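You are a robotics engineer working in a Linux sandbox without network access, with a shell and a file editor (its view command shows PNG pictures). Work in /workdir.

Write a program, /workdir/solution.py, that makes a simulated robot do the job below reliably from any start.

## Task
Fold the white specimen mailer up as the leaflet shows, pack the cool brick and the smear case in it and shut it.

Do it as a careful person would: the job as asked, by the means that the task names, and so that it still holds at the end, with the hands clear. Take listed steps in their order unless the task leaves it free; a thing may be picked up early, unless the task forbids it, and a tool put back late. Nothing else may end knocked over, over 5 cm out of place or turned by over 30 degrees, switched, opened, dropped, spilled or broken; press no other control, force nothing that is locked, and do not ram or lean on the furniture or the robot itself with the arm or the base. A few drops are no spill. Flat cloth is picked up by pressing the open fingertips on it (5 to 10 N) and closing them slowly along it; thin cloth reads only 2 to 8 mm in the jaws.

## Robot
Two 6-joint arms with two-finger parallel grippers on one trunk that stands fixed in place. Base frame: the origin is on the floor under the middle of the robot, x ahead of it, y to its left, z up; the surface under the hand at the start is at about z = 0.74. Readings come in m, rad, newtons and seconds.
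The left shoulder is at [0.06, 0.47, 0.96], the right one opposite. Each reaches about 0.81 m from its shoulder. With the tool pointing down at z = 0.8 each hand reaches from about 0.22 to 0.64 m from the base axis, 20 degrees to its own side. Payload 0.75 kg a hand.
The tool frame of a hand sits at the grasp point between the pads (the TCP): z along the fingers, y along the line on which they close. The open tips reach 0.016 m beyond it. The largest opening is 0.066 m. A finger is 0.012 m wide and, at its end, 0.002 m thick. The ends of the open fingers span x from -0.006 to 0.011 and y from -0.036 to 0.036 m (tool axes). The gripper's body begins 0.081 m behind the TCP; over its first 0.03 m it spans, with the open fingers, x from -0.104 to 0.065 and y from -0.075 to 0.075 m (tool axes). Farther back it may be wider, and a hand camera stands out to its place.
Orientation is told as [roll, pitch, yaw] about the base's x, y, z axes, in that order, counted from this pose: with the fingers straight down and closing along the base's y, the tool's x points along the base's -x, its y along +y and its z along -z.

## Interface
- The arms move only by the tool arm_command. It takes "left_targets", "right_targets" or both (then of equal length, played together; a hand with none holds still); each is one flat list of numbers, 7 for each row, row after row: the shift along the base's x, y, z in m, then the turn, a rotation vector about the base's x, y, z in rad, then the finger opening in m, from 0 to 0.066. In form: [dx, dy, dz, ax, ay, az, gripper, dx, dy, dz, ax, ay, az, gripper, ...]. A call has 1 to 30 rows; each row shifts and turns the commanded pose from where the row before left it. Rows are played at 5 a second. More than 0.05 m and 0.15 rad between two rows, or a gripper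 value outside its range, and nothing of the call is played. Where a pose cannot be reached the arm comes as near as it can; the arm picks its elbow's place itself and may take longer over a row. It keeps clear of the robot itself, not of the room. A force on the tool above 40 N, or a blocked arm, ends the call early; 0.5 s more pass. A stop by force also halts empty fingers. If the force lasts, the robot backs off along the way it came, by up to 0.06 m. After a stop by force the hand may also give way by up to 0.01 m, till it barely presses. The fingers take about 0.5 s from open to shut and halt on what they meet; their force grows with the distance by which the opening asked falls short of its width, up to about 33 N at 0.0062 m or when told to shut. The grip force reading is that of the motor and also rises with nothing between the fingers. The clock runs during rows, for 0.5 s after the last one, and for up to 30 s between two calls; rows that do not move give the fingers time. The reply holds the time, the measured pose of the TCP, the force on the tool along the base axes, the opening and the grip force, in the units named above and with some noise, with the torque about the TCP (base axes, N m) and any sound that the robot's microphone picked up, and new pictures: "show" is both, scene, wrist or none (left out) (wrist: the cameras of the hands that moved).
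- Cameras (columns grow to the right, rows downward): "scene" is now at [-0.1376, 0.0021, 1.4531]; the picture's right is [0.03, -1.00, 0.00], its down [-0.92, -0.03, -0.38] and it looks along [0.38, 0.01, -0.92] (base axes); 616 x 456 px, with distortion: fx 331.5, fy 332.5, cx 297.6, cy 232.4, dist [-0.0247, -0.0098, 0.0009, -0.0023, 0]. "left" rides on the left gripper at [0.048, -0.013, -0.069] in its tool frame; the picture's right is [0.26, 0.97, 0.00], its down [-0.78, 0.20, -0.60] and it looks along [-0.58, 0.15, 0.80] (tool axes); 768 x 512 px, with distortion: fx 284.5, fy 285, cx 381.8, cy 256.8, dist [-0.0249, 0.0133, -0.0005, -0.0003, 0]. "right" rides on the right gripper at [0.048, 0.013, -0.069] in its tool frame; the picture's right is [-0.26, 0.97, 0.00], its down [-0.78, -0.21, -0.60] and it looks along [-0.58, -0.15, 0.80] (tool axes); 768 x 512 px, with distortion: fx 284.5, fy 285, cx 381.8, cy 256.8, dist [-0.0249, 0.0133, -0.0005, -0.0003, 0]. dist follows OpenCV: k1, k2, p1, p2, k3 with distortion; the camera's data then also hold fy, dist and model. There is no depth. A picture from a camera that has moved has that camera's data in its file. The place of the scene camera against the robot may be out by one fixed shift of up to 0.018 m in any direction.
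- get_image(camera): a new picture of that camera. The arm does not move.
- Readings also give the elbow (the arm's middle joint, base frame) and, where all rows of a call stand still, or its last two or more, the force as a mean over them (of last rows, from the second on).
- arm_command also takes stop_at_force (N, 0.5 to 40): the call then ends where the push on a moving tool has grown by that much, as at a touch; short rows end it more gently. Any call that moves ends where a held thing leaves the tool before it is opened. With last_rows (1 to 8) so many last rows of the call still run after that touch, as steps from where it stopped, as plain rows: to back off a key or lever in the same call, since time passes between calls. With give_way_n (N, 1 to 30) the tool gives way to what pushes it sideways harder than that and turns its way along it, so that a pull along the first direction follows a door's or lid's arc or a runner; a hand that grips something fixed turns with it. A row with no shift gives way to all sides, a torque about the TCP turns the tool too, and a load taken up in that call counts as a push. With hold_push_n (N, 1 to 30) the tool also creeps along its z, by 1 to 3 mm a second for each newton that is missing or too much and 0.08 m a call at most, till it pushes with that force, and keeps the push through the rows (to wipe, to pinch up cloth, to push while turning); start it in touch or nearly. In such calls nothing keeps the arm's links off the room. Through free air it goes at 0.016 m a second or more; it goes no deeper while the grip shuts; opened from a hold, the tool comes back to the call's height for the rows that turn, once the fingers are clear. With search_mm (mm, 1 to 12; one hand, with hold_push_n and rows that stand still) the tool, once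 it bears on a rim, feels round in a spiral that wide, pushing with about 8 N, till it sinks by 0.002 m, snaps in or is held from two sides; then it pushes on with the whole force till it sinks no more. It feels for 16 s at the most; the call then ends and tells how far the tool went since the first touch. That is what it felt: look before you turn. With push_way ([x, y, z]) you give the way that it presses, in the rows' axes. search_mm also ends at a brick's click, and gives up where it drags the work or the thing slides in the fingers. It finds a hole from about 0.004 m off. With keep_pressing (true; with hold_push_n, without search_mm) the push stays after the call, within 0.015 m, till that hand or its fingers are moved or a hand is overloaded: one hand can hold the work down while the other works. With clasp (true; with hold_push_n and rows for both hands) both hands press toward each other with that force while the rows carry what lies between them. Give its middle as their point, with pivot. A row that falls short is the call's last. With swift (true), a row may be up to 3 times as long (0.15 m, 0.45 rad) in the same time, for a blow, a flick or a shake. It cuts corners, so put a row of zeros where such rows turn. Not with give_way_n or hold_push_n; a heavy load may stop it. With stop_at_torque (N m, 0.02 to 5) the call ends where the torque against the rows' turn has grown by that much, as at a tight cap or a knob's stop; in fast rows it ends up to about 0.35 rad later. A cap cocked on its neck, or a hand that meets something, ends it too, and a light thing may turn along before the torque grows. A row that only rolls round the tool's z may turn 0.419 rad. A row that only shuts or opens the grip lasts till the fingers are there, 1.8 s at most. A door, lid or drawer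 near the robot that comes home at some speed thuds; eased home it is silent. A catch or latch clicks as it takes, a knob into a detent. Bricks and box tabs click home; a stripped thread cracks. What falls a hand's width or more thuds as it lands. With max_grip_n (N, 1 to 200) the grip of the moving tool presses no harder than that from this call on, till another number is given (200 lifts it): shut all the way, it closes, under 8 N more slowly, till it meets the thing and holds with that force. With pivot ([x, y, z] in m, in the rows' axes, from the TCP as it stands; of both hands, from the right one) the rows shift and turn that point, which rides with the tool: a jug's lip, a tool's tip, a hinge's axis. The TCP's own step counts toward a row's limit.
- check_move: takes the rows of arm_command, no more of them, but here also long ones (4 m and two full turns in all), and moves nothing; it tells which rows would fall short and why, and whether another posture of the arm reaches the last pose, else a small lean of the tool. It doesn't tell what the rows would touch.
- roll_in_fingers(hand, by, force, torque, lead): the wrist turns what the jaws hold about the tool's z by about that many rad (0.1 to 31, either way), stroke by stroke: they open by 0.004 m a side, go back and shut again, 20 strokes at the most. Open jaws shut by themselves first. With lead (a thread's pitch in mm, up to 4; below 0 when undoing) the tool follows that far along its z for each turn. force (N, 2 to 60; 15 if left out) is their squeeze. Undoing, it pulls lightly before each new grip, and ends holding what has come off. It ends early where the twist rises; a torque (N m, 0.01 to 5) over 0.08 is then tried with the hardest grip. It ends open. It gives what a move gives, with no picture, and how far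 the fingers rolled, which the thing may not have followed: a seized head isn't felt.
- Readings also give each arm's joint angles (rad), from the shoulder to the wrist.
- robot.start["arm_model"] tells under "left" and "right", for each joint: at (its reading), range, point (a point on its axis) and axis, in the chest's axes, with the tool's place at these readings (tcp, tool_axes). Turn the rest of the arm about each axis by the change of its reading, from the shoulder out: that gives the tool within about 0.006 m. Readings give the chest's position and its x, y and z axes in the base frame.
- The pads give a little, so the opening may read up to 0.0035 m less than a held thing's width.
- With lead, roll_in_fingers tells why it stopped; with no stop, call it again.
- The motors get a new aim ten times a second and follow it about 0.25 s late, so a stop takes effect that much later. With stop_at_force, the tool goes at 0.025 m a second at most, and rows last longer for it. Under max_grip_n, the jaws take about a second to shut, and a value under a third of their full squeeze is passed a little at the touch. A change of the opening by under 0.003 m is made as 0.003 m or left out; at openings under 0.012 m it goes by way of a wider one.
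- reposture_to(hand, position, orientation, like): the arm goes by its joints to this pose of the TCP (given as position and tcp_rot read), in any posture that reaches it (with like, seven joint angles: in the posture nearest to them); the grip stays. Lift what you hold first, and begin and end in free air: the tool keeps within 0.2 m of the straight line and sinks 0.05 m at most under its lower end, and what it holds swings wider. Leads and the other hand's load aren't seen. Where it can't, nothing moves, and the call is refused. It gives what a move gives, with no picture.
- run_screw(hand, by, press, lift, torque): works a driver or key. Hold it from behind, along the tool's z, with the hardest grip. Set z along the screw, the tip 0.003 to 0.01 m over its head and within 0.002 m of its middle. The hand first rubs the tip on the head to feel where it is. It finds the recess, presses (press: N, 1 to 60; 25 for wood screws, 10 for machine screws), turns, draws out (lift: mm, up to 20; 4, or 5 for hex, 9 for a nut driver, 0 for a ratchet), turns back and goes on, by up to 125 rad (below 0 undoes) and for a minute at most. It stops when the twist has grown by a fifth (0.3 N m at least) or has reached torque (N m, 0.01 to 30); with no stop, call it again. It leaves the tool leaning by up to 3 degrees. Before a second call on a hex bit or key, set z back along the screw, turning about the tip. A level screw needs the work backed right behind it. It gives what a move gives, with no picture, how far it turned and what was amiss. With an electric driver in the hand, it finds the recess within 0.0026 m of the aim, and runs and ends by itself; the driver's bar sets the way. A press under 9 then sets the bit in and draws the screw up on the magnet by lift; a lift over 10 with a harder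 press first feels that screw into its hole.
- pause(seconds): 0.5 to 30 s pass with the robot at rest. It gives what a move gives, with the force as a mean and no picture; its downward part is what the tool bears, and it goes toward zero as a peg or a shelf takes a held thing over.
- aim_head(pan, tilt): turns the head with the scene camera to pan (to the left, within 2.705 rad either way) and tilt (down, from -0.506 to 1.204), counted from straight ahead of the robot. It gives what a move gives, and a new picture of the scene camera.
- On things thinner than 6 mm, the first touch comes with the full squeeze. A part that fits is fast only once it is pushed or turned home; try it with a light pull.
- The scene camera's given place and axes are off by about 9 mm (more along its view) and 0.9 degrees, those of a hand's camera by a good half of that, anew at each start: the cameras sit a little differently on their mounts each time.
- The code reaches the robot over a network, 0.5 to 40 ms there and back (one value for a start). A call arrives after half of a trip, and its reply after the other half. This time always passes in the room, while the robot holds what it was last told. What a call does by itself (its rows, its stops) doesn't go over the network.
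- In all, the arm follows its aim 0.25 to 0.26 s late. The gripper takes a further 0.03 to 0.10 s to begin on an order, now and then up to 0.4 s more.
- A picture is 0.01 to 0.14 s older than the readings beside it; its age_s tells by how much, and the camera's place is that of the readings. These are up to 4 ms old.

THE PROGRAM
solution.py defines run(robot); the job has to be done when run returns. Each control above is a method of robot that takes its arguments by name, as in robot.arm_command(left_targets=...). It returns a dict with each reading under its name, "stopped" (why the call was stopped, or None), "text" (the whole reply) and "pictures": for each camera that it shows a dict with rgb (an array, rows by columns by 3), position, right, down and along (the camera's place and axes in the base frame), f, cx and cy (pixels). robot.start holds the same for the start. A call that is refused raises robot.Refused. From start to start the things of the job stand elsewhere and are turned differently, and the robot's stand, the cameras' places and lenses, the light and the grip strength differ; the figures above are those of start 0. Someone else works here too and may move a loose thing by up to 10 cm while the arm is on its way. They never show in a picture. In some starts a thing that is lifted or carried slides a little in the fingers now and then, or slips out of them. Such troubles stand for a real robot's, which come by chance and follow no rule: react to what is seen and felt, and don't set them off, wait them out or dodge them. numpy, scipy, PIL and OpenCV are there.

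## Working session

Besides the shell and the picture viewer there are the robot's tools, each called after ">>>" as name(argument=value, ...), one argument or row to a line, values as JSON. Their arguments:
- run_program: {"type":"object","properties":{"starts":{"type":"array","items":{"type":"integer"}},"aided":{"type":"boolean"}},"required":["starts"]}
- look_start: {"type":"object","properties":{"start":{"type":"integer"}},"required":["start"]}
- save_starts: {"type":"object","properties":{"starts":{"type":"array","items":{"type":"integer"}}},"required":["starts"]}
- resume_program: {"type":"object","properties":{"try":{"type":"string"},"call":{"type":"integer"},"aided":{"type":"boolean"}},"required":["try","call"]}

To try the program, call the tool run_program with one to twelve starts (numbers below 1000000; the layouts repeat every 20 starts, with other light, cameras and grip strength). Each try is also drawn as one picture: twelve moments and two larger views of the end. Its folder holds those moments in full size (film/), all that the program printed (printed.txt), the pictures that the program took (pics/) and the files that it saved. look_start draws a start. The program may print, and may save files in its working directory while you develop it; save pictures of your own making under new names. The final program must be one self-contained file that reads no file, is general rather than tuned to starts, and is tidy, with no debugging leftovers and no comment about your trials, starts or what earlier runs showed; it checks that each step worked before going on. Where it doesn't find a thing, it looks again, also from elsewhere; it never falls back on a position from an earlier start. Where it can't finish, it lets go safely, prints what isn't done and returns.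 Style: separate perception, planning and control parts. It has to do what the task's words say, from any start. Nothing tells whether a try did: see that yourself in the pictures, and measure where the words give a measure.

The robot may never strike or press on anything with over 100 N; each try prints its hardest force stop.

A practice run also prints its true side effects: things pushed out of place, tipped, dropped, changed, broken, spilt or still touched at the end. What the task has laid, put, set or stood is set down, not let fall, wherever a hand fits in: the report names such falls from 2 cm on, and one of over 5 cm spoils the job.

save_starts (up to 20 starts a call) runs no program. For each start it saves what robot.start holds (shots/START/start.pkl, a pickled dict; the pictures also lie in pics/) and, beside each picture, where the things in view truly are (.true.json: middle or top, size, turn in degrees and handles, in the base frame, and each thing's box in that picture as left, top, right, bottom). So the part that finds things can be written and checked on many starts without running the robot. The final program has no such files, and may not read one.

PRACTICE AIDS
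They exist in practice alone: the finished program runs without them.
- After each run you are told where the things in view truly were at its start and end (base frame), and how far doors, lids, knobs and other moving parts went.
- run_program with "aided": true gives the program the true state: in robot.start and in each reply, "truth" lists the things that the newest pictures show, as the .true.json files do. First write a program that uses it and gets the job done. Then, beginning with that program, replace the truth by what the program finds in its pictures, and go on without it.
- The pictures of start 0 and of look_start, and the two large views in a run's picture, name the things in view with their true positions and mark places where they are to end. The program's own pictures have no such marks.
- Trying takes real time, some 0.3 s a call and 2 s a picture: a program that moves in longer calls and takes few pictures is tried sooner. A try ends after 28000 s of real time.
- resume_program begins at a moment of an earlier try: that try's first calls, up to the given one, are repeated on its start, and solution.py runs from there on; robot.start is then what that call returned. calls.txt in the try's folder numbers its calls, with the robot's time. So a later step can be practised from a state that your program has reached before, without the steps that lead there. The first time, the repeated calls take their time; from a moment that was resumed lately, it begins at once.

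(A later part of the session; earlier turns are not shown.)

```bash
cd /workdir; cat src/g_job.py; cat dev/quiet.py; cat dev/lib.py
```

```text
# ======================================================================================
# The job
# ======================================================================================

BACK_EARS = ("left back ear", "right back ear")
EARS = BACK_EARS + ("left front ear", "right front ear")
FOLDING_HALF_WIDTH = 0.31


class Job(Folder):
    """The steps in the leaflet's order; each is attempted till the pictures show that it is done."""

    def note(self, *args):
        pass

    def achieve(self, aim, attempt, done, creases=(), tries=5):
        """`attempt` and `done` are told how many attempts have gone before."""
        for number in range(tries):
            if done(number):
                return
            try:
                attempt(number)
            except Setback as setback:
                print(f"Setback while trying to {aim}: {setback}")
                self.withdraw()
            if creases:
                self.inspect(*creases)
        if not done(tries):
            raise Unfinished(aim)

    def bend(self, aim, attempt, least, creases):
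        """Gets creases to their least angles; each new attempt bends further, and is let off with a little less."""
        self.achieve(aim, lambda number: attempt(3 * min(number, 2)),
                     lambda number: all(self.angles[crease] > angle - max(number - 1, 0) for crease, angle in least.items()),
                     {*least, *creases})

    def prepare(self):
        self.achieve("find the mailer", lambda _: self.survey(), lambda _: self.mailer is not None)
        for item in self.items:
            self.achieve(f"find the {item.name}", lambda _: self.find(item), lambda _: item.pose is not None)
        for item in self.items:
            self.achieve(f"set the {item.name} aside", lambda _: self.set_aside(item),
                         lambda _: item.pose is not None and np.abs(item.points()[:, 1]).min() > FOLDING_HALF_WIDTH, tries=8)

    def walls(self):
        self.achieve("crease the back wall", lambda _: self.crease_back(), lambda _: self.angles["back"] > 28,
                     ("back", "lid"), tries=10)
        self.bend("crease the front wall", lambda _: self.crease_front(), {"front": 20}, WALLS)
        self.bend("fold the back wall up", self.fold_back, {"back": 82}, WALLS + BACK_EARS)
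        self.bend("fold the front wall up", self.fold_front, {"front": 84}, WALLS + EARS)

    def ears(self):
        for hand in HANDS:
            self.bend(f"fold the {hand} ears in", lambda further: self.fold_ears(hand, further),
                      {f"{hand} back ear": 84, f"{hand} front ear": 84}, WALLS)
        self.bend("stand the walls upright", self.square_walls, {"front": 85, "back": 82}, WALLS)

    def side(self, hand):
        self.achieve(f"make the {hand} wall", lambda _: self.advance_flap(hand), lambda _: self.is_latched(hand),
                     (*WALLS, f"{hand} outer", f"{hand} inner"), tries=16)
        self.angles.update(flap_angles(hand, 90, 88, 92))

    def packing(self):
        for item in self.items:
            self.achieve(f"pack the {item.name}", lambda _: self.pack(item), lambda _: self.mailer.holds(item, 5 * MM),
                         WALLS, tries=8)
            self.stack_top = np.clip(self.mailer.pose.inverse() @ item.points().mean(0), mm(-6, -20, 0), mm(5, 20, 60))
            item.pose = None

    def closing(self):
        self.bend("fold the tuck flap", self.fold_tuck, {"tuck": 52}, ["lid"])
        for hand in ("right", "left"):
            self.bend(f"fold the {hand} wing in", lambda further: self.fold_wing(hand, further), {f"{hand} wing": 86}, ["lid"])
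        top = self.items[-1]
        with suppress(Unfinished):
            self.achieve(f"move the {top.name} off the wall", lambda _: self.nudge(top, nearer_hand(top)),
                         lambda _: not self.blocks_lid(top), WALLS, tries=3)
        top.pose = None
        self.achieve("shut the lid", lambda _: self.shut_lid(), lambda _: self.angles["back"] + self.angles["lid"] > 179,
                     (*WALLS, "tuck"))

    def work(self):
        self.prepare()
        self.walls()
        self.ears()
        self.side("right")
        self.side("left")
        self.packing()
        self.closing()

    def clear_hands(self):
        """Puts down what is still carried and takes the hands away from the work."""
        self.withdraw()
        for item in filter(None, map(self.load, HANDS)):
            with suppress(Setback):
                self.set_aside(item)
        with suppress(Setback):
            self.park()


def run(robot):
    job = Job(Rig(robot))
    try:
        job.work()
        print("The mailer is folded, packed and shut.")
    except Unfinished as aim:
        print(f"Not done: could not {aim}, nor what comes after it.")
    job.clear_hands()
exec(open('/workdir/dev/lib.py').read())
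import contextlib
def run(robot):
    try:
        with open('full.txt','w') as f, contextlib.redirect_stdout(f): dispatch(robot,{})
    finally:
        t=open('full.txt').read()
        print(*re.findall(r'@\d+ [a-z ]* AGAIN|Setback.*|DONE|UNFINISHED.*',t),sep='; ')
import glob,pickle,json
for _f in sorted(glob.glob('/workdir/src/[a-y]_*.py')): exec(compile(open(_f).read(),_f,'exec'))
np.set_printoptions(precision=2,suppress=True,linewidth=200)
def yaw_of(pose): return np.arctan2(pose.R[1, 0], pose.R[0, 0])
def mkview(cam,r,pic=None):
    pic=pic or r['pictures'][cam]
    if cam=='scene': return View(cam,pic)
    tool=Pose(r[cam+'_position'],Rotation.from_euler('xyz',r[cam+'_tcp_rot']).as_matrix()@FINGERS_DOWN)
    qm=np.array(r[cam+'_joint angles'])[[0,1,3,4,5,6]]; q=inverse(cam,tool,qm)
    if q is None or abs(q-qm).max()>0.01: q=qm
    return View(cam,pic,q,tool)
NAMES={'front wall':'front','back wall':'back','tuck flap':'tuck','lid':'lid'}
for _s in HANDS:
    for a,b in (('front ear','front ear'),('back ear','back ear'),('lid wing','wing'),('outer wall','outer'),('wall top','top'),('inner wall','inner')): NAMES[f'{_s} {a}']=f'{_s} {b}'
def truth(reply):
    ang={};other={}
    for t in reply.get('truth',[]):
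        n=t['name'].replace('white specimen mailer','').strip()
        if 'now' in t: ang[NAMES[n]]=t['now']
        else: other[n or 'box']=t
    return ang,other
def short(n): return ''.join(w[0] for w in n.split()).upper() if ' ' in n else n
LAST={}
def tell(rig,tag=''):
    ang,o=truth(rig.reply); b=o.get('box',{})
    extra=[l for l in rig.reply['text'].split('\n') if not l.startswith(('time_s','left_','right_','chest','head')) and 'joints allow' not in l]
    print(f"#{rig.robot.n} {tag}",' '.join(f'{short(k)}={v:.1f}' for k,v in sorted(ang.items()) if abs(v-LAST.get(k,0))>0.7),f'n{len(ang)}',[round(x*1000) for x in b.get('centre',[])],b.get('yaw'),b.get('tilt') or ''); LAST.update({k:v for k,v in ang.items() if abs(v-LAST.get(k,0))>0.7})
class Counter:
    def __init__(s,r,n=0): s._r=r; s.n=n; s.start=r.start; s.Refused=r.Refused
    def __getattr__(s,k):
        f=getattr(s._r,k)
        def g(**kw):
            s.n+=1; r=s.last=f(**kw)
            ex=[l for l in r.get('text','').split('\n') if l.strip() and not l.startswith(('time_s','left_','right_','chest','head')) and 'joints allow' not in l and 'picture' not in l and l!='taken' and 'stops so far' not in l]
            if ex: print(f' <{s.n}',*[re.sub(r'stopped in row (\d+) \((.).*held thing left.*',r'\2slip',l.replace('; the commanded pose is now the measured one','').replace('heard: ',''))[:150] for l in ex],end='>')
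            return r
        return g
def save(rig,name,**kw):
    r=rig.robot; rig.robot=None; rep=rig.reply; rig.reply=None
    d=dict(arms={h:dict(vars(a),aim=(a.aim.p,a.aim.R),reading=None) for h,a in rig.arms.items()},cal=rig.calibration.values,n=r.n,kw={k:(('Pose',v.p,v.R) if isinstance(v,Pose) else v) for k,v in kw.items()})
    pickle.dump(d,open(name+'.pkl','wb')); rig.robot=r; rig.reply=rep; print('saved',name,'at call',r.n)
def load(robot,path):
    d=pickle.load(open(path,'rb')); rig=Rig(Counter(robot,d['n'])); rig.calibration.values=d['cal']
    for h,a in rig.arms.items():
        v=d['arms'][h]; a.aim=Pose(*v['aim']); a.grip=v['grip']; a.sense=v['sense']
    return rig,{k:(Pose(*v[1:]) if isinstance(v,tuple) and v[0]=='Pose' else v) for k,v in d['kw'].items()}
def tip(rig,h,box,c=TIP): return (box.inverse()@rig.tool(h)@c)*1000
def M(*a): return np.array(a,float)*MM
def snap(rig,name,cams=('scene',)):
    ims=[]
    for c in cams:
        v=rig.look(c); im=v.raw[...,::-1]
        if c=='scene': im=cv2.resize(im[60:330,130:490],None,fx=512/270,fy=512/270,interpolation=cv2.INTER_CUBIC)
        else: im=im[::-1,::-1]
        ims.append(im)
    cv2.imwrite(f'v_{rig.robot.n:03d}_{name}.jpg',np.hstack(ims))
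import copy
SNAP={}; NOTES={}
def _plain(v):
    if isinstance(v,Pose): return ('Pose',v.p.copy(),v.R.copy())
    if isinstance(v,dict): return {k:_plain(x) for k,x in v.items()}
    return copy.deepcopy(v)
def _rich(v):
    if isinstance(v,tuple) and len(v)==3 and isinstance(v[0],str) and v[0]=='Pose': return Pose(*v[1:])
    if isinstance(v,dict): return {k:_rich(x) for k,x in v.items()}
    return v
def _snap(rig):
    if not hasattr(rig.robot,'n'): return
    SNAP[rig.robot.n]=_plain(dict(arms={h:dict(aim=a.aim,grip=a.grip,sense=a.sense,goal=a.goal,turning_point=a.turning_point,push=a.push) for h,a in rig.arms.items()},cal=rig.calibration.values,notes={k:(v() if callable(v) else v) for k,v in NOTES.items()}))
def _wrap(name):
    f=getattr(Rig,name)
    def g(self,*a,**k):
        _snap(self)
        try: return f(self,*a,**k)
        finally: _snap(self)
    setattr(Rig,name,g)
for _n in ('play','grip','look'): _wrap(_n)
import atexit; atexit.register(lambda: SNAP and pickle.dump(SNAP,open('states.pkl','wb')))
def padcal(c): return {k:(v if k=='scene' else np.r_[v,np.zeros(18-len(v))]) for k,v in c.items()}
def resume(robot,run,call):
    S=pickle.load(open(f'/workdir/runs/{run}/states.pkl','rb')); SNAP.update({k:v for k,v in S.items() if k<=call})
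    d=_rich(S[max(k for k in S if k<=call)]); rig=Rig(Counter(robot,call)); rig.calibration.values=padcal(d['cal'])
    for h,a in rig.arms.items(): vars(a).update(d['arms'][h])
    NOTES.update(d['notes']); return rig
def true_box(rig):
    """Box pose from truth (yaw from panel centres where there are some)."""
    ang,o=truth(rig.reply); b=o['box']; c=np.array(b['centre']); yaw=np.radians(b['yaw']+90)
    return table_pose(c[0],c[1],yaw)
def ang(rig): return truth(rig.reply)[0]
def D(**k): return {n.replace('_',' '):v for n,v in k.items()}
def press(rig,h,pose,force,grip=None):
    g=None if grip is None else {h:grip}
    rig.follow({h:[pose.shifted((0,0,0.02))]},g,step=0.02,free=True)
    rig.follow({h:[pose.shifted((0,0,0.005))]},step=0.004,free=True)
    rig.follow({h:[pose]},step=0.002,pushes={h:(0,0,-1)})
    at=Pose((*pose.p[:2],rig.tool(h).p[2]),pose.R)
    rig.follow({h:[pose]*2},pushes={h:[(0,0,-force/2),(0,0,-force)]})
    return at
def tipdown(pt,R,w=0): 
    c=lowest_corner(R,w); P=placed(pt,R,TIP); return P.shifted((0,0,pt[2]-(P@c)[2]))
def look_truth(rig): rig.look('scene')
LOG=[]
_send=Rig.send
def _logged(self,rows,options):
    ok=_send(self,rows,options)
    r=self.reply
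    LOG.append(dict(n=getattr(self.robot,'n',0),moved=list(rows),opt=options,ok=ok,t=r['time_s'],**{h:dict(aim=(a.aim.p,a.aim.R),q=a.joints.copy(),F=np.array(r.get(h+'_mean force',r[h+'_contact_force'])),T=np.array(r[h+'_torque']),sense=a.sense.copy(),w=a.width) for h,a in self.arms.items()}))
    return ok
Rig.send=_logged
atexit.register(lambda: LOG and pickle.dump(LOG,open('log.pkl','wb')))
def TB(reply):
    """true box pose, refined from panel pivots"""
    a,o=truth(reply); b=o['box']; yaw=np.radians(b['yaw']+90); src=[(0,0)]; dst=[b['centre'][:2]]
    for t in reply['truth']:
        n=NAMES.get(t['name'].replace('white specimen mailer','').strip())
        if n and PANELS[n].parent=='base': src.append(PANELS[n].pivot[:2]); dst.append(t['pivot'][:2])
    src=np.array(src,float); dst=np.array(dst)
    f=lambda x: np.r_[((src@rot_z(x[2])[:2,:2].T+x[:2]-dst)/0.0003).ravel(),(x[2]-yaw)/0.005]
    x=least_squares(f,[*b['centre'][:2],yaw]).x
    return table_pose(*x)
exec(open('/workdir/dev/clear.py').read())

BRIEF=('squared','half','gripped')
class Dev(Job):
    """the job, with records and comparison against the truth"""
    talk=False; snaps=False; cams=('scene',); watch='right'
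    def __init__(s,rig):
        super().__init__(rig)
        if NOTES.get('B') is not None: s.mailer=Mailer(NOTES.get('B'),NOTES.get('A')); s.last_seen=dict(s.angles)
        NOTES['B']=lambda:s.mailer and s.mailer.pose; NOTES['A']=lambda:s.mailer and s.mailer.angles
        for it in s.items:
            it.pose=NOTES.get(it.name); NOTES[it.name]=lambda it=it:it.pose
        s.seen={}; look=rig.look
        def looking(c):
            v=look(c); s.seen[c]=rig.robot.last; return v
        rig.look=looking
    B=property(lambda s:s.mailer.pose)
    def record(s,kind,prior,**extra):
        rig=s.rig; pics={}; A={}; O={}; B=None
        for c,r in s.seen.items():
            p=dict(r['pictures'][c]); a,o=truth(r); A.update(a); O.update(o)
            p['rgb']=cv2.imencode('.jpg',np.asarray(p['rgb'])[...,::-1],[cv2.IMWRITE_JPEG_QUALITY,97,cv2.IMWRITE_JPEG_SAMPLING_FACTOR,cv2.IMWRITE_JPEG_SAMPLING_FACTOR_444])[1]; pics[c]=p
            if c=='scene' and 'box' in o: B=TB(r)
        _snap(rig)
        pickle.dump(_plain(dict(pics=pics,A=A,O=O,B=B,prior=prior and dict(pose=prior.pose,angles=prior.angles),cal=rig.calibration.values,arms={h:dict(joints=a.joints,reading=a.reading,width=a.width) for h,a in rig.arms.items()},**extra)),open(f'{kind}_{rig.robot.n:03d}.pkl','wb'))
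        return B,A,O
    def measure(s,*creases):
        s.seen={}; prior=s.mailer; before=s.last_seen
        try: super().measure(*creases)
        finally: B,A,O=s.record('m',prior,creases=creases,before=before)
        print(f' #{s.rig.robot.n}',*(s.B.p[:2]*1000).round().astype(int),f'{np.degrees(yaw_of(s.B)):.0f}°',*[f'{short(c)}={s.angles[c]:.0f}'+(f'(true {A[c]:.0f})' if abs(A.get(c,s.angles[c])-s.angles[c])>3.5 and 'inner' not in c else '') for c in sorted(creases,key=CREASES.index)],*([f'c{s.certainty:.2f}'] if s.certainty<0.85 else []),end=';')
    def look_at(s,item,camera):
        s.seen={}; guess=item.pose
        try: super().look_at(item,camera)
        finally: s.record('i',s.mailer,item=item.name,guess=guess)
        g=item.pose.gap(guess); print(f' #{s.rig.robot.n} {g[0]*1000:.0f}mm {np.degrees(g[1]):.0f}°',end=';')
    def achieve(s,aim,attempt,*a,**k):
        def told(number):
            _snap(s.rig); print(f"\n@{s.rig.robot.n} {aim.replace('the ','')}{' AGAIN' if number else ''}:",end=''); attempt(number)
        return super().achieve(aim,told,*a,**k)
    def st(s,t,h=None,c=TIP): tell(s.rig,f"{t} "+(f"{tip(s.rig,h,s.B,c).round(1)} F{s.rig.arms[h].force.round(0)} w{s.rig.arms[h].width*1000:.1f}" if h else ''))
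    def note(s,*a):
        if a[0]=='strains': print(f' {len(a[1])} strains max {a[1].max()}',end=''); return
        if a[0]=='landed': print(' z',*a[1].values(),end=','); return
        if a[0] in BRIEF and 'truth' in s.rig.robot.start:
            h='left' if s.angles['left outer']>20 else 'right'; s.rig.look(h); A=ang(s.rig) or truth(s.rig.robot.last)[0]; A=truth(s.rig.robot.last)[0]
            print(f" {a[0]}",'/'.join(f"{A.get(h+' '+k,np.nan):.0f}" for k in ('outer','top','inner')),f"F{s.rig.arms[h].force[2]:.0f}",end=','); return
        if not s.talk: return
        if s.snaps: snap(s.rig,str(a[0]).replace(' ','')[:12],s.cams)
        else:
            for c in s.cams: s.rig.look(c)
        print(); s.st(' '.join(map(str,a)),s.watch)
def whole(d,*steps):
    try:
        for step in steps or (d.work,): step()
        print('\nDONE')
    except Unfinished as e: print('\nUNFINISHED',e)
    d.clear_hands()
def dispatch(robot,table):
    """picks the (run, call) whose time matches the resumed moment"""
    def when(run,call):
        for l in open(f'/workdir/runs/{run}/calls.txt'):
            w=l.split()
            if w and w[0]==str(call): return float(w[1])
        return 1e9
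    t=robot.start['time_s']
    if t<1: return whole(Dev(Rig(Counter(robot))))
    key=min(table,key=lambda k:abs(when(*k)-t)); print('resumed',key)
    table[key](Dev(resume(robot,*key)))
def loud(d,watch,*cams):
    d.talk=True; d.snaps=True; d.watch=watch; d.cams=cams or ('scene',)
```

```bash
cd /workdir; cat src/b_track.py; cp dev/quiet.py solution.py
```

```text
# ---- following the mailer while it is folded ----

def lineage(name):
    return [] if name == "base" else [name] + lineage(PANELS[name].parent)


def edge_samples():
    """Points on all cut edges and creases: their panel's number, place, outward direction, and whether cut."""
    rows = []
    for number, (name, rim) in enumerate(rim_samples(5 * MM).items()):
        beyond = rim[:, :2] + 2.5 * MM * rim[:, 2:]
        joined = {other: inside_polygon(panel.outline, beyond) for other, panel in PANELS.items()}
        to_child = np.any([joined[other] & (PANELS[other].parent == name) for other in PANELS], 0)
        cut = ~joined.get(PANELS[name].parent, to_child)
        tab = (np.abs(rim[:, 3]) > 0.9) & (np.abs(np.abs(rim[:, 0]) - 0.03) < 0.014)
        vague = name.endswith("inner") & (tab | ~cut)
        rows.append(np.c_[np.full(len(rim), number), rim, cut][~to_child & ~vague])
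    rows = np.vstack(rows)
    level = np.zeros(len(rows))
    return rows[:, 0].astype(int), np.c_[rows[:, 1:3], level + CARD / 2], np.c_[rows[:, 3:5], level], rows[:, 5] > 0


EDGE_PANEL, EDGE_PLACE, EDGE_OUTWARD, EDGE_CUT = edge_samples()
EDGE_TURNS_WITH = {crease: np.array([crease in lineage(name) for name in PANELS])[EDGE_PANEL] for crease in CREASES}


def card_depth(panels, eye, rays):
    """How far along each ray from `eye` the nearest panel lies, in lengths of that ray."""
    depth = np.full(len(rays), np.inf)
    for name, pose in panels.items():
        start, ways, outline = pose.inverse() @ eye, rays @ pose.R, PANELS[name].outline
        distance = (CARD / 2 - start[2]) / (ways[:, 2] + 1e-12)
        spots = start[:2] + distance[:, None] * ways[:, :2]
        hit = (distance > 0) & (distance < depth) & ((spots > outline.min(0)) & (spots < outline.max(0))).all(1)
        hit[hit] = inside_polygon(outline, spots[hit])
        depth[hit] = distance[hit]
    return depth


class Edges:
    """The mailer's edges that a view should show: steps from card to the background, brown lines amid card, and
    the groove of the unfolded tuck flap, which tells the lean of the lid before the white leaflet."""

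    def __init__(self, view, mailer, chosen=slice(None)):
        self.view, panels, eye = view, mailer.panels(), view.pose.p
        numbers = np.arange(len(EDGE_PANEL))[chosen]
        cut = EDGE_CUT[numbers]
        R = np.array([pose.R for pose in panels.values()])[EDGE_PANEL[numbers]]
        middle = np.array([pose.p for pose in panels.values()])[EDGE_PANEL[numbers]]
        middle += np.einsum("nij,nj->ni", R, EDGE_PLACE[numbers])
        outward = np.einsum("nij,nj->ni", R, EDGE_OUTWARD[numbers])
        distance = np.linalg.norm(middle - eye, axis=1, keepdims=True)
        sight, pixel = (middle - eye) / distance, distance / view.focal[0]
        facing = -R[:, :, 2] * np.sign(dots(R[:, :, 2], sight))[:, None]
        along = np.cross(facing, outward)
        across = np.cross(sight, along)
        across /= np.linalg.norm(across, axis=1, keepdims=True)

        beyond = middle + (CARD / 2 + 2.5 * pixel) * across - eye
        behind = card_depth(panels, eye, beyond / np.linalg.norm(beyond, axis=1, keepdims=True))
        line = np.isfinite(behind)
        groove = line & ~cut & EDGE_TURNS_WITH["tuck"][numbers] & (dots(R[:, :, 2], sight) < -0.3) & (mailer.angles["tuck"] < 30)
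        points = middle + (groove | ~line)[:, None] * CARD / 2 * np.where((groove | cut)[:, None], facing, across)
        pixels, normals = image_normals(view, points, along, across)
        width = cut * np.maximum(dots(view.project(points - CARD * facing) - pixels, normals), 0)
        seen = (np.minimum(card_depth(panels, eye, sight), behind) > distance[:, 0] - 4 * MM) & view.shows(points)
        seen &= groove | ~line | ((width > 1.3) & (behind > distance[:, 0] + 8 * MM))
        self.numbers, self.points, self.pixels, self.normals = numbers[seen], points[seen], pixels[seen], normals[seen]
        self.line, self.groove, self.width = line[seen], groove[seen], width[seen]
        fall = np.maximum(-sight[seen, 2], 1e-3)
        self.plain = self.line | (eye[0] + sight[seen, 0] * (eye[2] - TABLE_Z) / fall < LEAFLET_FOOT)

    def search(self, radius):
        """How far out each edge really lies, in pixels, and which were found."""
        if len(self.pixels) == 0:
            return np.zeros(0), np.zeros(0, bool)
        view, offsets = self.view, np.arange(-radius - 0.5, radius + 0.6, 0.5)
        tangent = self.normals[:, None, ::-1] * (1, -1)

        def colour(shift):
            pixels = self.pixels[:, None] + (offsets + np.reshape(shift, (-1, 1)))[..., None] * self.normals[:, None]
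            return sum(sample(view.rgb, pixels + k * tangent) for k in (-2, 0, 2)) / 3

        table, card = view.tints
        inner, outer = view.whiteness(colour(-1)), view.whiteness(colour(1))
        far = colour(self.width + 2.5)
        brown = warmth(colour(self.width / 2)) > card + 0.1
        step = (outer < 0.72 * inner) & (np.abs(warmth(colour(-2.5)) - card) < 0.2)
        step &= ((warmth(far) < (table + card) / 2) & (far[..., 2] > 0.3 * inner)) | (brown & (self.width > 1.5)[:, None])

        flanks = np.minimum(*(view.whiteness(colour(k * (self.width / 2 + 1))) for k in (-1, 1)))
        core = sum(colour(k * self.width / 3) for k in (-1, 0, 1)) / 3
        valley = (view.whiteness(core) < 0.7 * flanks) & (warmth(core) > card + 0.1)

        banks = [colour(k).sum(-1) for k in (-3, 3, 6)]
        dip = np.min(banks, 0) - core.sum(-1)
        faint = (core.sum(-1) > 0.8 * np.max(banks, 0)) & (np.abs(warmth(core) - card) < 0.2)

        kinds = [self.groove[:, None], self.line[:, None], True]
        strength = np.select(kinds, [dip, flanks - view.whiteness(core), inner - outer])
        offset, height = strongest_step(strength, np.select(kinds, [faint, valley, step], False), offsets, radius)
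        return offset, height > 12

    def support(self, radius, penalty):
        """Edges that are found count for the mailer's shape; plain ones that are missing count against it."""
        offset, found = self.search(radius)
        return np.where(found, 0.7 - 0.5 * np.minimum((offset / radius) ** 2, 1), -penalty * self.plain).sum()

    def share_found(self):
        return (self.search(2.0)[1] & self.plain).sum() / max(self.plain.sum(), 40)


CREASE_RANGES = {"front": (-3, 120), "back": (-3, 120), "lid": (-48, 96), "tuck": (-15, 111), "ear": (-54, 132),
                 "wing": (-24, 102), "outer": (0, 96), "inner": (0, 100)}
TOP_SHARE = 0.82    # the wall's narrow top is not seen by itself: it is taken to bend this much for each degree of the inner wall


def turned(mailer, crease, angle):
    top = {crease.replace("inner", "top"): TOP_SHARE * angle} if crease.endswith("inner") else {}
    return mailer.bent({crease: angle, **top})


def scan_crease(views, mailer, crease, reach):
    """The mailer with one crease turned to where the pictures show it."""
    kind, start = crease.split()[-1], mailer.angles[crease]
    angles = start + np.arange(-reach, reach + 1, 1.5 if kind == "inner" else 3.0)
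    angles = np.unique(np.clip(angles, *CREASE_RANGES[kind]))
    chosen = EDGE_PANEL == list(PANELS).index(crease) if kind == "outer" else EDGE_TURNS_WITH[crease]

    def evidence(shape, edges=slice(None), penalty=1.2):
        support = sum(Edges(view, shape, edges).support(3.0, penalty) for view in views)
        return support - 0.1 * penalty * abs(shape.angles[crease] - start)

    scores = np.array([evidence(turned(mailer, crease, angle), chosen, 0.3) for angle in angles])
    peaks = [k for k in np.argsort(-scores) if scores[k] == scores[max(k - 3, 0):k + 4].max()]
    shapes = [turned(mailer, crease, angles[k]) for k in peaks[:3]]
    if kind == "outer":
        shapes = [scan_crease(views, shape, crease.replace("outer", "inner"), reach) for shape in shapes]
    return max(shapes + [mailer], key=evidence)


def fit_mailer(views, mailer, creases, radii, chosen=slice(None)):
    """Adjusts the mailer's place, the given creases and, a little, the cameras' poses to the edges found."""
    count = 3 + len(creases)
    spread = np.r_[0.05, 0.05, 0.3, [0.2] * len(creases), np.tile([0.008] * 3 + [0.0015] * 3, len(views))]
    for radius in radii:
        panels, centre = mailer.panels(), mailer.pose.p
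        slopes, offsets, strayed = [], [], [np.zeros(count)]
        for k, view in enumerate(views):
            edges = Edges(view, mailer, chosen)
            offset, found = edges.search(max(radius / 2, 2) if view.camera == "scene" else radius)
            points, normals = edges.points[found], edges.normals[found]
            pull = np.stack([dots(view.project(points + 1e-4 * e) - edges.pixels[found], normals) / 1e-4 for e in np.eye(3)], 1)
            moment = np.cross(points - centre, pull)
            rows = np.zeros((len(points), len(spread)))
            rows[:, :3] = np.c_[pull[:, :2], moment[:, 2]]
            for column, crease in enumerate(creases, 3):
                pose, panel = panels[crease], PANELS[crease]
                rows[:, column] = np.cross(points - pose @ panel.pivot, pull) @ (pose.R @ panel.axis)
                rows[:, column] *= EDGE_TURNS_WITH[crease][edges.numbers[found]] * (1 + TOP_SHARE * crease.endswith("inner"))
            rows[:, count + 6 * k:count + 6 * k + 6] = -np.c_[moment, pull]
            moved = view.pose @ view.expected.inverse()
            strayed.append(np.r_[vec_rot(moved.R), moved @ centre - centre])
            slopes.append(rows)
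            offsets.append(offset[found])
        slopes, offsets, change = np.vstack(slopes), np.concatenate(offsets), np.zeros(len(spread))
        for scale in np.geomspace(radius, max(radius / 6, 0.5), 6):
            weights = 0.4 / (1 + ((offsets - slopes @ change) / scale) ** 2)
            change = np.linalg.solve(slopes.T * weights @ slopes + np.diag(spread ** -2),
                                     slopes.T @ (weights * offsets) - np.concatenate(strayed) / spread ** 2)
        mailer = Mailer(Pose(centre + (*change[:2], 0), rot_z(change[2]) @ mailer.pose.R), mailer.angles)
        for crease, turn in zip(creases, change[3:]):
            mailer = turned(mailer, crease, mailer.angles[crease] + np.degrees(turn))
        for view, six in zip(views, change[count:].reshape(-1, 6)):
            view.pose = Pose(centre) @ nudge(six) @ Pose(-centre) @ view.pose
    return mailer


def search_mailer(view, mailer, reach, turns):
    """The mailer moved to where its outline against the table fits a view best."""
    table, card = view.tints
    split, lit = (table + card) / 2, view.rgb.max(-1) > 50
    is_table, is_card = (np.float32(lit & mask) for mask in (warmth(view.rgb) < split, warmth(view.rgb) > split))
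    shifts = np.mgrid[-reach:reach + MM:5 * MM, -reach:reach + MM:5 * MM, 0:1].reshape(3, -1).T
    best = (-np.inf, mailer)
    for turn in turns:
        tried = Mailer(mailer.pose @ Pose(R=rot_z(turn)), mailer.angles)
        edges = Edges(view, tried, slice(None, None, 2))
        pixels, out = view.project(edges.points[~edges.line] + shifts[:, None]), 2.5 * edges.normals[~edges.line]
        if pixels.size:
            scores = (sample(is_card, pixels - out) * sample(is_table, pixels + out)).sum(1)
            scores -= 30 * np.linalg.norm(shifts, axis=1) + 3 * abs(turn)
            if scores.max() > best[0]:
                best = (scores.max(), Mailer(tried.pose.shifted(shifts[scores.argmax()]), mailer.angles))
    return best[1]


def locate_mailer(scene, mailer):
    """The mailer moved to where the scene camera shows it, or None if it does not."""
    best, most = None, 0.35
    for reach, widest in ((0.03, 12), (0.12, 36), (0.2, 72)):
        found = search_mailer(scene, mailer, reach, np.radians(np.arange(-widest, widest + 1, 4)))
        found = fit_mailer([scene], found, [], (8, 4, 4))
        share, scene.pose = Edges(scene, found).share_found(), scene.expected
        if share > most + 0.05:
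            best, most = found, share
        if most > 0.8 - 2 * (reach - 0.03):
            break
    return best


def refine_mailer(views, mailer, creases):
    """Where the mailer is and how the given creases stand, once its place is roughly known."""
    for view in views:
        view.pose = view.expected
    steady = ~np.any([EDGE_TURNS_WITH[crease] for crease in creases] + [np.zeros(len(EDGE_PANEL), bool)], 0)
    if sum(Edges(view, mailer, steady).plain.sum() for view in views) > 100:
        mailer = fit_mailer(views, mailer, [], (12, 8, 5), steady)
    for reach in (180, 18):
        for crease in creases:
            mailer = scan_crease(views, mailer, crease, reach)
        mailer = fit_mailer(views, mailer, creases, (8, 6, 4, 3, 2))
    return mailer


def track_mailer(views, guesses, creases):
    """The mailer as the views show it, the first being the scene camera's, and the share of its edges that they show.

    The guesses are tried in turn till one leads to a good fit: where the scene camera finds each, then where each was.
    """
    best, most = None, 0.0
    for search, enough in ((True, 0.85), (False, 0.72)):
        for guess in guesses:
            if most > enough:
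                break
            views[0].pose = views[0].expected
            start = (search and locate_mailer(views[0], guess)) or guess
            mailer = refine_mailer(views, start, sorted(creases, key=CREASES.index))
            share = np.mean([Edges(view, mailer).share_found() for view in views])
            if share > most:
                best, most = mailer, share
    return best, most


def settle_lid(views, mailer):
    """Corrects a lid that seems to be down, and so has no outline of its own.

    It lies where the two hands' views agree on its print; if they nowhere do, it has sprung half open.
    """
    us, vs = np.arange(LID_U + 45 * MM, TUCK_U - 8 * MM, MM), np.arange(-0.07, 0.07, MM)

    def agreement(shape):
        greys = [np.log(view.top_view(shape.panels()["lid"], us, vs, 0).mean(-1) + 30) for view in views[1:]]
        prints = [np.clip(grey - cv2.GaussianBlur(grey, (0, 0), 4), -0.15, 0.15).ravel() for grey in greys]
        return prints[0] @ prints[1] / (np.prod(np.linalg.norm(prints, axis=1)) + 1e-6)

    best = max((mailer.bent({"lid": angle}) for angle in np.arange(64, 98, 0.5)), key=agreement)
    if agreement(best) > 0.3:
        return best
    mailer = mailer.bent({"lid": 50, "tuck": 66})
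    for crease in ("lid", "tuck", "lid"):
        mailer = scan_crease(views, mailer, crease, 9)
    return fit_mailer(views, mailer, ["lid", "tuck"], (8, 6, 4, 3, 2))


def shape_guesses(expected, before):
    """How the mailer may look after an attempt: as expected, halfway there, or as it was."""
    guesses = [expected]
    if max(abs(expected.angles[crease] - before[crease]) for crease in CREASES) > 5:
        for share in (0.65, 0.0):
            guesses.append(expected.bent({crease: angle + share * (expected.angles[crease] - angle)
                                          for crease, angle in before.items()}))
    return guesses


# ---- the things to be packed ----

def paint(rgb, item):
    """Where a top view has the item's colour."""
    if item.colour == "red":
        return rgb[..., 0] > 1.5 * rgb[..., 1:].max(-1) + 10
    warm, lit = warmth(rgb), rgb[..., 2] >= 0.55 * np.percentile(rgb[..., 2], 95)
    return lit & (warm < min(np.percentile(warm[lit], 35), -0.2) - 0.3)


def locate_item(view, item, near, reach, mailer):
    """The pose of an item that lies flat within `reach` of a point at the level of its foot, or None."""
    cell, height = 1.5 * MM, item.size[2]
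    us, vs = (np.arange(-r - 0.08, r + 0.08, cell) for r in np.broadcast_to(reach, 2))
    rgb = view.top_view(Pose(near), us, vs, height)
    painted = cv2.morphologyEx(np.uint8(paint(rgb, item)), cv2.MORPH_CLOSE, np.ones((9, 9), np.uint8))
    hulls = [cv2.convexHull(c) for c in cv2.findContours(painted, cv2.RETR_EXTERNAL, cv2.CHAIN_APPROX_SIMPLE)[0]]
    shares = np.array([cv2.contourArea(hull) for hull in hulls]) * cell ** 2 / np.prod(item.size[:2])
    if not ((shares > 0.2) & (shares < 2.2)).any():
        return None
    hull = hulls[np.argmin(np.abs(shares - 1.2))]
    seen = -np.float32(rgb[..., 2] > 0.5 * np.percentile(rgb[..., 2], 95))
    cv2.fillPoly(seen, [hull], 1.0)
    column, row = hull[:, 0].mean(0).round().astype(int)
    centre, half, play = near + (us[row], vs[column], 0), 50, 24
    seen = np.pad(seen, half + play)[row:row + 2 * (half + play) + 1, column:column + 2 * (half + play) + 1]
    eye, best = view.pose.p - centre, (-np.inf, None)
    rays = np.c_[(np.argwhere(np.ones(seen.shape)) - half - play) * cell, np.full(seen.size, height)] - eye
    seen *= card_depth(mailer.panels(), view.pose.p, rays).reshape(seen.shape) > 1
    for yaw in np.radians(np.arange(-90, 90, 1.5)):
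        corners = np.mgrid[-0.5:0.5:2j, -0.5:0.5:2j, 0:1:2j].reshape(3, -1).T * item.size @ rot_z(yaw).T
        corners = eye + (corners - eye) * (height - eye[2]) / (corners[:, 2:] - eye[2])
        shape = np.zeros((2 * half + 1, 2 * half + 1), np.float32)
        cv2.fillPoly(shape, [cv2.convexHull(np.int32(16 * (corners[:, 1::-1] / cell + half)))], 1.0, shift=4)
        scores = cv2.matchTemplate(seen, shape, cv2.TM_CCORR)
        if scores.max() > best[0]:
            shift = (np.argwhere(scores > scores.max() - 10).mean(0) - play) * cell
            best = (scores.max(), Pose(centre + (*shift, 0), rot_z(yaw)))
    return best[1]
```

```bash
cd /workdir; cat src/e_job.py
```

```text
# ======================================================================================
# Basic skills
# ======================================================================================

class Workbench:
    """The rig together with what is known of the things on the table: looking, and the basic moves."""

    def __init__(self, rig):
        self.rig = rig
        self.mailer = None                               # as last seen, and as the moves since should have left it
        self.last_seen = dict.fromkeys(CREASES, 0.0)     # its creases when it was last measured
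        self.certainty = 0.0                             # the share of its edges that were then found
        self.last_glimpse = Pose()                       # its pose when the scene camera last saw it alone
        self.stack_top = np.array([-MM, 0, CARD])        # where in the mailer the next item is to lie
        self.items = [Item("cool brick", "blue", mm(100, 52, 16)), Item("smear case", "red", mm(84, 40, 16))]

    @property
    def angles(self):
        return self.mailer.angles

    # ---- looking ----

    def find_blank(self):
        """The scene camera's view of the flat blank, and roughly where that lies."""
        middle = table_pose(0.35, 0, 0)
        for pan, tilt in ((0.0, 0.95), (0.35, 1.05), (-0.35, 1.05)):
            self.rig.take(self.rig.robot.aim_head(pan=pan, tilt=tilt))
            self.wait(0.5)
            view = self.rig.look("scene")
            _, du, dv, turn, _ = match_blank(view, middle, 0.3, np.radians(np.arange(-60, 61, 4)))
            blank = middle @ table_pose(du, dv, turn, 0)
            sighting = Sighting(view, blank)
            if sighting.good:
                return sighting, blank
        raise Setback("the flat mailer is not to be seen")

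    def survey(self):
        """Finds the flat blank and uses it to calibrate the arms and the cameras."""
        rig = self.rig
        self.park()
        first, blank = self.find_blank()
        sightings = [first]
        for hand in HANDS:
            for pose in survey_poses(hand, blank):
                self.move(hand, pose, OPEN)
                self.wait(0.5)
                sightings.append(Sighting(rig.look(hand), blank))
            self.move(hand, parked(hand))
        if Sighting(rig.look("scene"), blank).camera.inverse().gap(first.camera.inverse())[0] > 6 * MM:
            raise Setback("the mailer was moved")
        sightings = [sighting for sighting in sightings if sighting.good]
        blank, strains = rig.calibration.solve(sightings, blank)
        for arm in rig.arms.values():
            arm.restart()
        agreeing = [sighting.view.camera for sighting, strain in zip(sightings, strains) if strain < 3]
        self.note("strains", strains.round(1))
        if min(agreeing.count(hand) for hand in HANDS) < 4:
            raise Setback("the pictures of the mailer do not agree")
        self.mailer = Mailer(blank)

    def measure(self, *creases):
        """Updates the mailer's pose and the given creases from the scene camera and the hands that stand back."""
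        cameras = [hand for hand in HANDS
                   if self.rig.tool(hand).near(self.mailer.pose @ watching(hand), 0.08, 0.5) and not self.load(hand)]
        views = [self.rig.look(camera) for camera in ("scene", *cameras)]
        mailer, self.certainty = track_mailer(views, shape_guesses(self.mailer, self.last_seen), creases)
        if self.certainty < 0.45:
            raise Setback("the mailer is not to be seen")
        if mailer.angles["lid"] > 64 and len(cameras) == 2:
            mailer = settle_lid(views, mailer)
        self.mailer, self.last_seen = mailer, dict(mailer.angles)

    def confirm_place(self):
        """Makes sure that nobody has moved the mailer while a hand was on its way."""
        mailer = locate_mailer(self.rig.look("scene"), self.mailer)
        if mailer is None:
            return
        known, self.last_glimpse = (self.mailer.pose, self.last_glimpse), mailer.pose
        if not any(mailer.pose.near(pose, 5 * MM, 0.05) for pose in known) or not mailer.pose.near(known[0], 15 * MM, 0.15):
            self.mailer = mailer
            raise Setback("the mailer was moved")

    def find(self, item):
        """Searches the table for an item with the scene camera, then with the hands' cameras."""
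        self.park()
        for camera, pose in [("scene", None)] + [(hand, pose) for hand in HANDS for pose in lookout_poses(hand)]:
            if pose is not None:
                self.move(OTHER[camera], parked(OTHER[camera]))
                self.move(camera, pose)
            item.pose = locate_item(self.rig.look(camera), item, np.array([0.38, 0, TABLE_Z]), (0.16, 0.6), self.mailer)
            if self.mailer.holds(item):
                item.pose = item.pose.shifted((0, 0, self.stack_top[2]))
                self.look_at(item, camera)
            if item.pose is not None:
                return
        raise Setback(f"the {item.name} is not to be seen")

    # ---- moving through free air ----

    def room(self, hand, but=None):
        things = [thing for thing in [self.mailer, *self.items] if thing not in (None, but) and thing.pose is not None]
        points = np.vstack([np.zeros((0, 3))] + [thing.points() for thing in things])
        other = OTHER[hand]
        return Room(hand, points, self.rig.joints(other), self.rig.arms[other].width, self.load(hand))

    def move(self, hand, pose, opening=None):
        """Takes a hand to a pose, round everything that is in the way; the jaws widen only once they have room."""
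        arm, room = self.rig.arms[hand], self.room(hand)
        opening = arm.grip if opening is None else opening
        end = inverse(hand, pose)
        if end is None or joint_margin(end) < 0.04:
            raise Setback(f"the {hand} hand cannot reach {np.round(pose.p, 3)}")
        path = plan_transit(room, self.rig.joints(hand), end, max(opening, arm.width))
        cramped = takewhile(lambda q: opening > arm.grip and room.gap(q, opening) < 8 * MM, path[:-3])
        self.rig.swing(hand, path, [arm.grip for _ in cramped] + [opening])

    def move_both(self, poses):
        """Opens the hands and takes them to their poses, first the one that has reached farther across."""
        for hand in sorted(poses, key=lambda hand: SIDE[hand] * (self.rig.tool(hand) @ mm(0, 0, -100) - poses[hand].p)[1]):
            if not self.rig.tool(hand).near(poses[hand], 0.02, 0.15):
                self.move(hand, poses[hand], None if self.load(hand) else OPEN)

    def stand_back(self, *hands):
        self.move_both({hand: self.mailer.pose @ watching(hand) for hand in hands})

    def park(self):
        self.move_both({hand: parked(hand) for hand in HANDS})

    def slide(self, hand, *shifts):
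        """Shifts a hand in straight lines, each shift counted from where it is now."""
        start = self.rig.goal(hand)
        self.rig.follow({hand: [start.shifted(shift) for shift in shifts]}, step=12 * MM, free=True)

    def draw_back(self, hand, distance):
        self.slide(hand, -distance * self.rig.goal(hand).R[:, 2])

    def withdraw(self):
        """After a setback: lets go of the card and takes the hands out of the work, the higher one first."""
        rig = self.rig
        for hand in sorted(HANDS, key=lambda hand: -rig.tool(hand).p[2]):
            arm = rig.arms[hand]
            arm.restart()
            if self.room(hand).gap(rig.joints(hand), arm.width) < 15 * MM:
                with suppress(Setback):
                    if arm.grip < arm.width - MM and not self.load(hand):
                        rig.grip({hand: arm.width + 0.015}, max_grip_n=200)
                    back = -rig.goal(hand).R[:, 2] + (0, 0, 0.2)
                    self.slide(hand, 0.01 * back, 0.065 * back)

    def wait(self, seconds):
        self.rig.take(self.rig.robot.pause(seconds=seconds))

    # ---- touching ----

    def lead(self, hand, poses, step_mm, pushes=None, openings=None, free=False):
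        """Leads one hand through poses given in the mailer's frame, as are the pushes."""
        frame = self.mailer.pose
        self.rig.follow({hand: [frame @ pose for pose in poses]}, None if openings is None else {hand: openings},
                        step_mm * MM, free, None if pushes is None else {hand: np.array(pushes) @ frame.R.T})

    def trail(self, hand):
        """How far a hand's fingertips are from where they were sent."""
        return self.rig.tool(hand) @ TIP - self.rig.goal(hand) @ TIP

    def relax(self, hand):
        self.rig.follow({hand: [self.rig.tool(hand)]})

    def insist(self, hand):
        """Pushes harder till a loaded hand no longer trails sideways, where the arm is soft; gives the push."""
        rig, goal = self.rig, self.rig.goal(hand)
        sideways = unit(np.cross((0, 0, 1), goal.p - shoulder(hand)))
        for _ in range(4):
            trail = self.trail(hand) @ sideways
            if abs(trail) < 1.5 * MM:
                break
            rig.follow({hand: [goal] * 2}, pushes={hand: rig.arms[hand].push - np.clip(200 * trail, -2, 2) * sideways})
        return self.mailer.pose.R.T @ rig.arms[hand].push

    def land(self, poses, force):
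        """Sets fingertips down from just above and presses; gives how far above its pose each hand came to rest."""
        rig, rises = self.rig, dict.fromkeys(poses, 0.0)

        def press(forces):
            rig.follow({hand: [pose.shifted((0, 0, rises[hand] + z)) for z in mm(1.5, 0, 0)] for hand, pose in poses.items()},
                       step=2 * MM, pushes={hand: np.outer((0.2, 0.6, 1), (0, 0, -forces[hand])) for hand in poses})

        rig.follow({hand: [pose.shifted(mm(0, 0, 6))] for hand, pose in poses.items()}, step=6 * MM, free=True)
        probing = {hand: max(force, 3 * MM / rig.arms[hand].softness()) for hand in poses}
        for _ in range(4):
            press(probing)
            rises = {hand: rise + self.trail(hand)[2] for hand, rise in rises.items()}
            if max(abs(self.trail(hand)[2]) for hand in poses) < MM:
                break
        if max(probing.values()) > force + 1:
            press(dict.fromkeys(poses, force))
        for hand in poses:
            rig.arms[hand].holding = True
        self.note("landed", {hand: round(rise / MM, 1) for hand, rise in rises.items()})
        return rises

    def approach(self, hand, pose, opening):
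        """Brings a hand to a pose in the frame of the mailer, which nothing holds yet."""
        self.move(hand, self.mailer.pose @ pose, opening)
        self.confirm_place()

    def hold(self, hand, u, v, R, opening=0.0, force=13):
        """Holds the mailer down at a point of a panel that lies flat."""
        pose = touching(mm(u, v, CARD / MM), R, opening)
        self.approach(hand, pose.shifted(mm(0, 0, 25)), opening)
        self.land({hand: self.mailer.pose @ pose}, force)

    def bear_on_wall(self, hand, u, v, lean):
        """Presses on the top of a finished side wall with the side of a finger."""
        s = SIDE[hand]
        pose = touching(mm(u, v * s, 61.5), attitude(0, lean * s, 0))
        self.approach(hand, pose.shifted(mm(0, 5 * s, 22)), 0.0)
        self.land({hand: self.mailer.pose @ pose}, 11)

    def leave_wall(self, hand):
        self.rig.follow({hand: [self.rig.goal(hand), self.rig.tool(hand).shifted(mm(0, 0, 1))]}, free=True)
        self.draw_back(hand, 0.035)

    def lead_braced(self, hand, poses, step_mm, pushes):
        """Leads a hand that pushes along the table, while the holding hand, soft sideways, leans against that push."""
        rig, holder, frame = self.rig, OTHER[hand], self.mailer.pose
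        pushes, held = np.array(pushes) @ frame.R.T, rig.goal(holder)
        sideways = unit(np.cross((0, 0, 1), held.p - shoulder(holder)))
        braces = -0.45 * np.outer(pushes @ sideways, sideways) + rig.arms[holder].push * (0, 0, 1)
        rig.follow({hand: [frame @ pose for pose in poses], holder: [held]}, step=step_mm * MM,
                   pushes={hand: pushes, holder: braces})

    def lift_off(self, *hands):
        start = {hand: self.rig.tool(hand) for hand in hands}
        self.rig.follow({hand: [self.rig.goal(hand), start[hand].shifted(mm(0, 0, 4)), start[hand].shifted(mm(0, 0, 25))]
                         for hand in hands}, step=10 * MM, free=True)

    def pinch(self, hand):
        """Shuts the jaws on a panel."""
        self.rig.grip({hand: 0.0})
        self.check_pinch(hand)

    def check_pinch(self, hand):
        if self.rig.arms[hand].width < 0.8 * MM:
            raise Setback(f"the {hand} hand does not hold the card")

    def pinch_wall(self, hand):
        """Holds the mailer by a finished side wall; gives the hand's pose in the mailer's frame."""
        pose = placed(mm(-22, SIDE[hand] * 95, 32), attitude(-28, 0, 0))
        self.approach(hand, pose @ Pose(mm(0, 0, -55)), 0.034)
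        self.lead(hand, [pose], 8, free=True)
        self.pinch(hand)
        return pose

    def let_go_wall(self, hand):
        self.relax(hand)
        self.rig.grip({hand: 0.03})
        self.draw_back(hand, 0.055)

    # ---- carrying the items ----

    def load(self, hand):
        """The item that a hand carries, if it is still between the jaws."""
        for item in self.items:
            if item.hand == hand:
                if abs(self.rig.arms[hand].width - item.size[1]) < 7 * MM:
                    return item
                item.hand = None
        return None

    def check_load(self, hand, item):
        if self.load(hand) is not item:
            raise Setback(f"the {item.name} is not in the jaws")

    def pick(self, item):
        """Takes an item from where it lies, unless a hand carries it already."""
        if item.hand and self.load(item.hand):
            return
        if item.pose is None:
            self.find(item)
        rig, hand = self.rig, nearer_hand(item)
        grip = self.reach_over(item, hand)
        grasp = item.pose @ grip
        rig.follow({hand: [grasp.shifted(mm(0, 0, 65)), grasp.shifted(mm(0, 0, 25))]}, step=12 * MM, free=True)
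        rig.follow({hand: [grasp]}, step=4 * MM)
        rig.grip({hand: 0.0}, rows=2, max_grip_n=14)
        item.pose, item.hand, item.grip = None, hand, grip
        self.check_load(hand, item)

    def reach_over(self, item, hand):
        """Brings the open hand over an item, following it if it is found elsewhere; gives the grip to take."""
        for _ in range(7):
            if self.mailer.holds(item):
                grip, opening = boxed_grip(hand, self.mailer.pose.inverse() @ item.pose), item.size[1] + 10 * MM
            else:
                grip, opening = easiest(self.room(hand, but=item), [item.pose], block_grips(hand), OPEN), OPEN
            if grip is None:
                self.nudge(item, hand)
            elif self.hover(item, hand, item.pose @ grip, opening):
                return grip
        raise Setback(f"the {hand} hand finds no grip on the {item.name}")

    def hover(self, item, hand, pose, opening):
        """Brings a hand above a pose at an item; tells whether the item still lies as it did."""
        expected = item.pose
        self.move(hand, pose.shifted(mm(0, 0, 80) + 0.025 * pose.R[:, 0] * (1, 1, 0)), opening)
        self.look_at(item, hand)
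        return item.pose.near(expected, 10 * MM, 0.2)

    def nudge(self, item, hand):
        """Drags an item that lies too cramped for the jaws toward open table or the mailer's middle, by a fingertip."""
        touch = easiest(self.room(hand, but=item), [Pose()], fingertip_poses(hand, item), 0.0)
        if touch is None:
            item.pose = None
            raise Setback(f"the {hand} hand cannot get at the {item.name}")
        if not self.hover(item, hand, touch, 0.0):
            return
        goal = self.mailer.pose @ self.stack_top if self.mailer.holds(item) else (0.38, 0.4 * SIDE[hand], 0)
        way = unit((goal - item.pose.p) * (1, 1, 0))
        shift = min(0.06, (goal - item.pose.p) @ way) * way
        self.land({hand: touch}, 5)
        self.rig.follow({hand: [self.rig.goal(hand).shifted(shift)]}, step=5 * MM, pushes={hand: 2 * way - (0, 0, 5)})
        item.pose = item.pose.shifted(shift)
        self.lift_off(hand)

    def look_at(self, item, camera):
        """Updates the pose of an item from a camera that has it in view."""
        expected, item.pose = item.pose, locate_item(self.rig.look(camera), item, item.pose.p, 0.1, self.mailer)
        if item.pose is None:
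            raise Setback(f"the {item.name} is not where it was")
        if item.pose.R[:, 0] @ expected.R[:, 0] < 0:
            item.pose = item.pose @ Pose(R=rot_z(np.pi))

    def set_down(self, item, pose):
        """Lowers a carried item from above `pose` till it rests, lets go of it and looks where it lies."""
        hand = item.hand
        self.check_load(hand, item)
        self.land({hand: pose @ item.grip}, 3)
        self.check_load(hand, item)
        self.rig.grip({hand: self.rig.arms[hand].width + 7 * MM}, max_grip_n=200)
        item.pose, item.hand = pose, None
        self.slide(hand, mm(0, 0, 30), mm(-8, 0, 80))
        self.look_at(item, hand)
```

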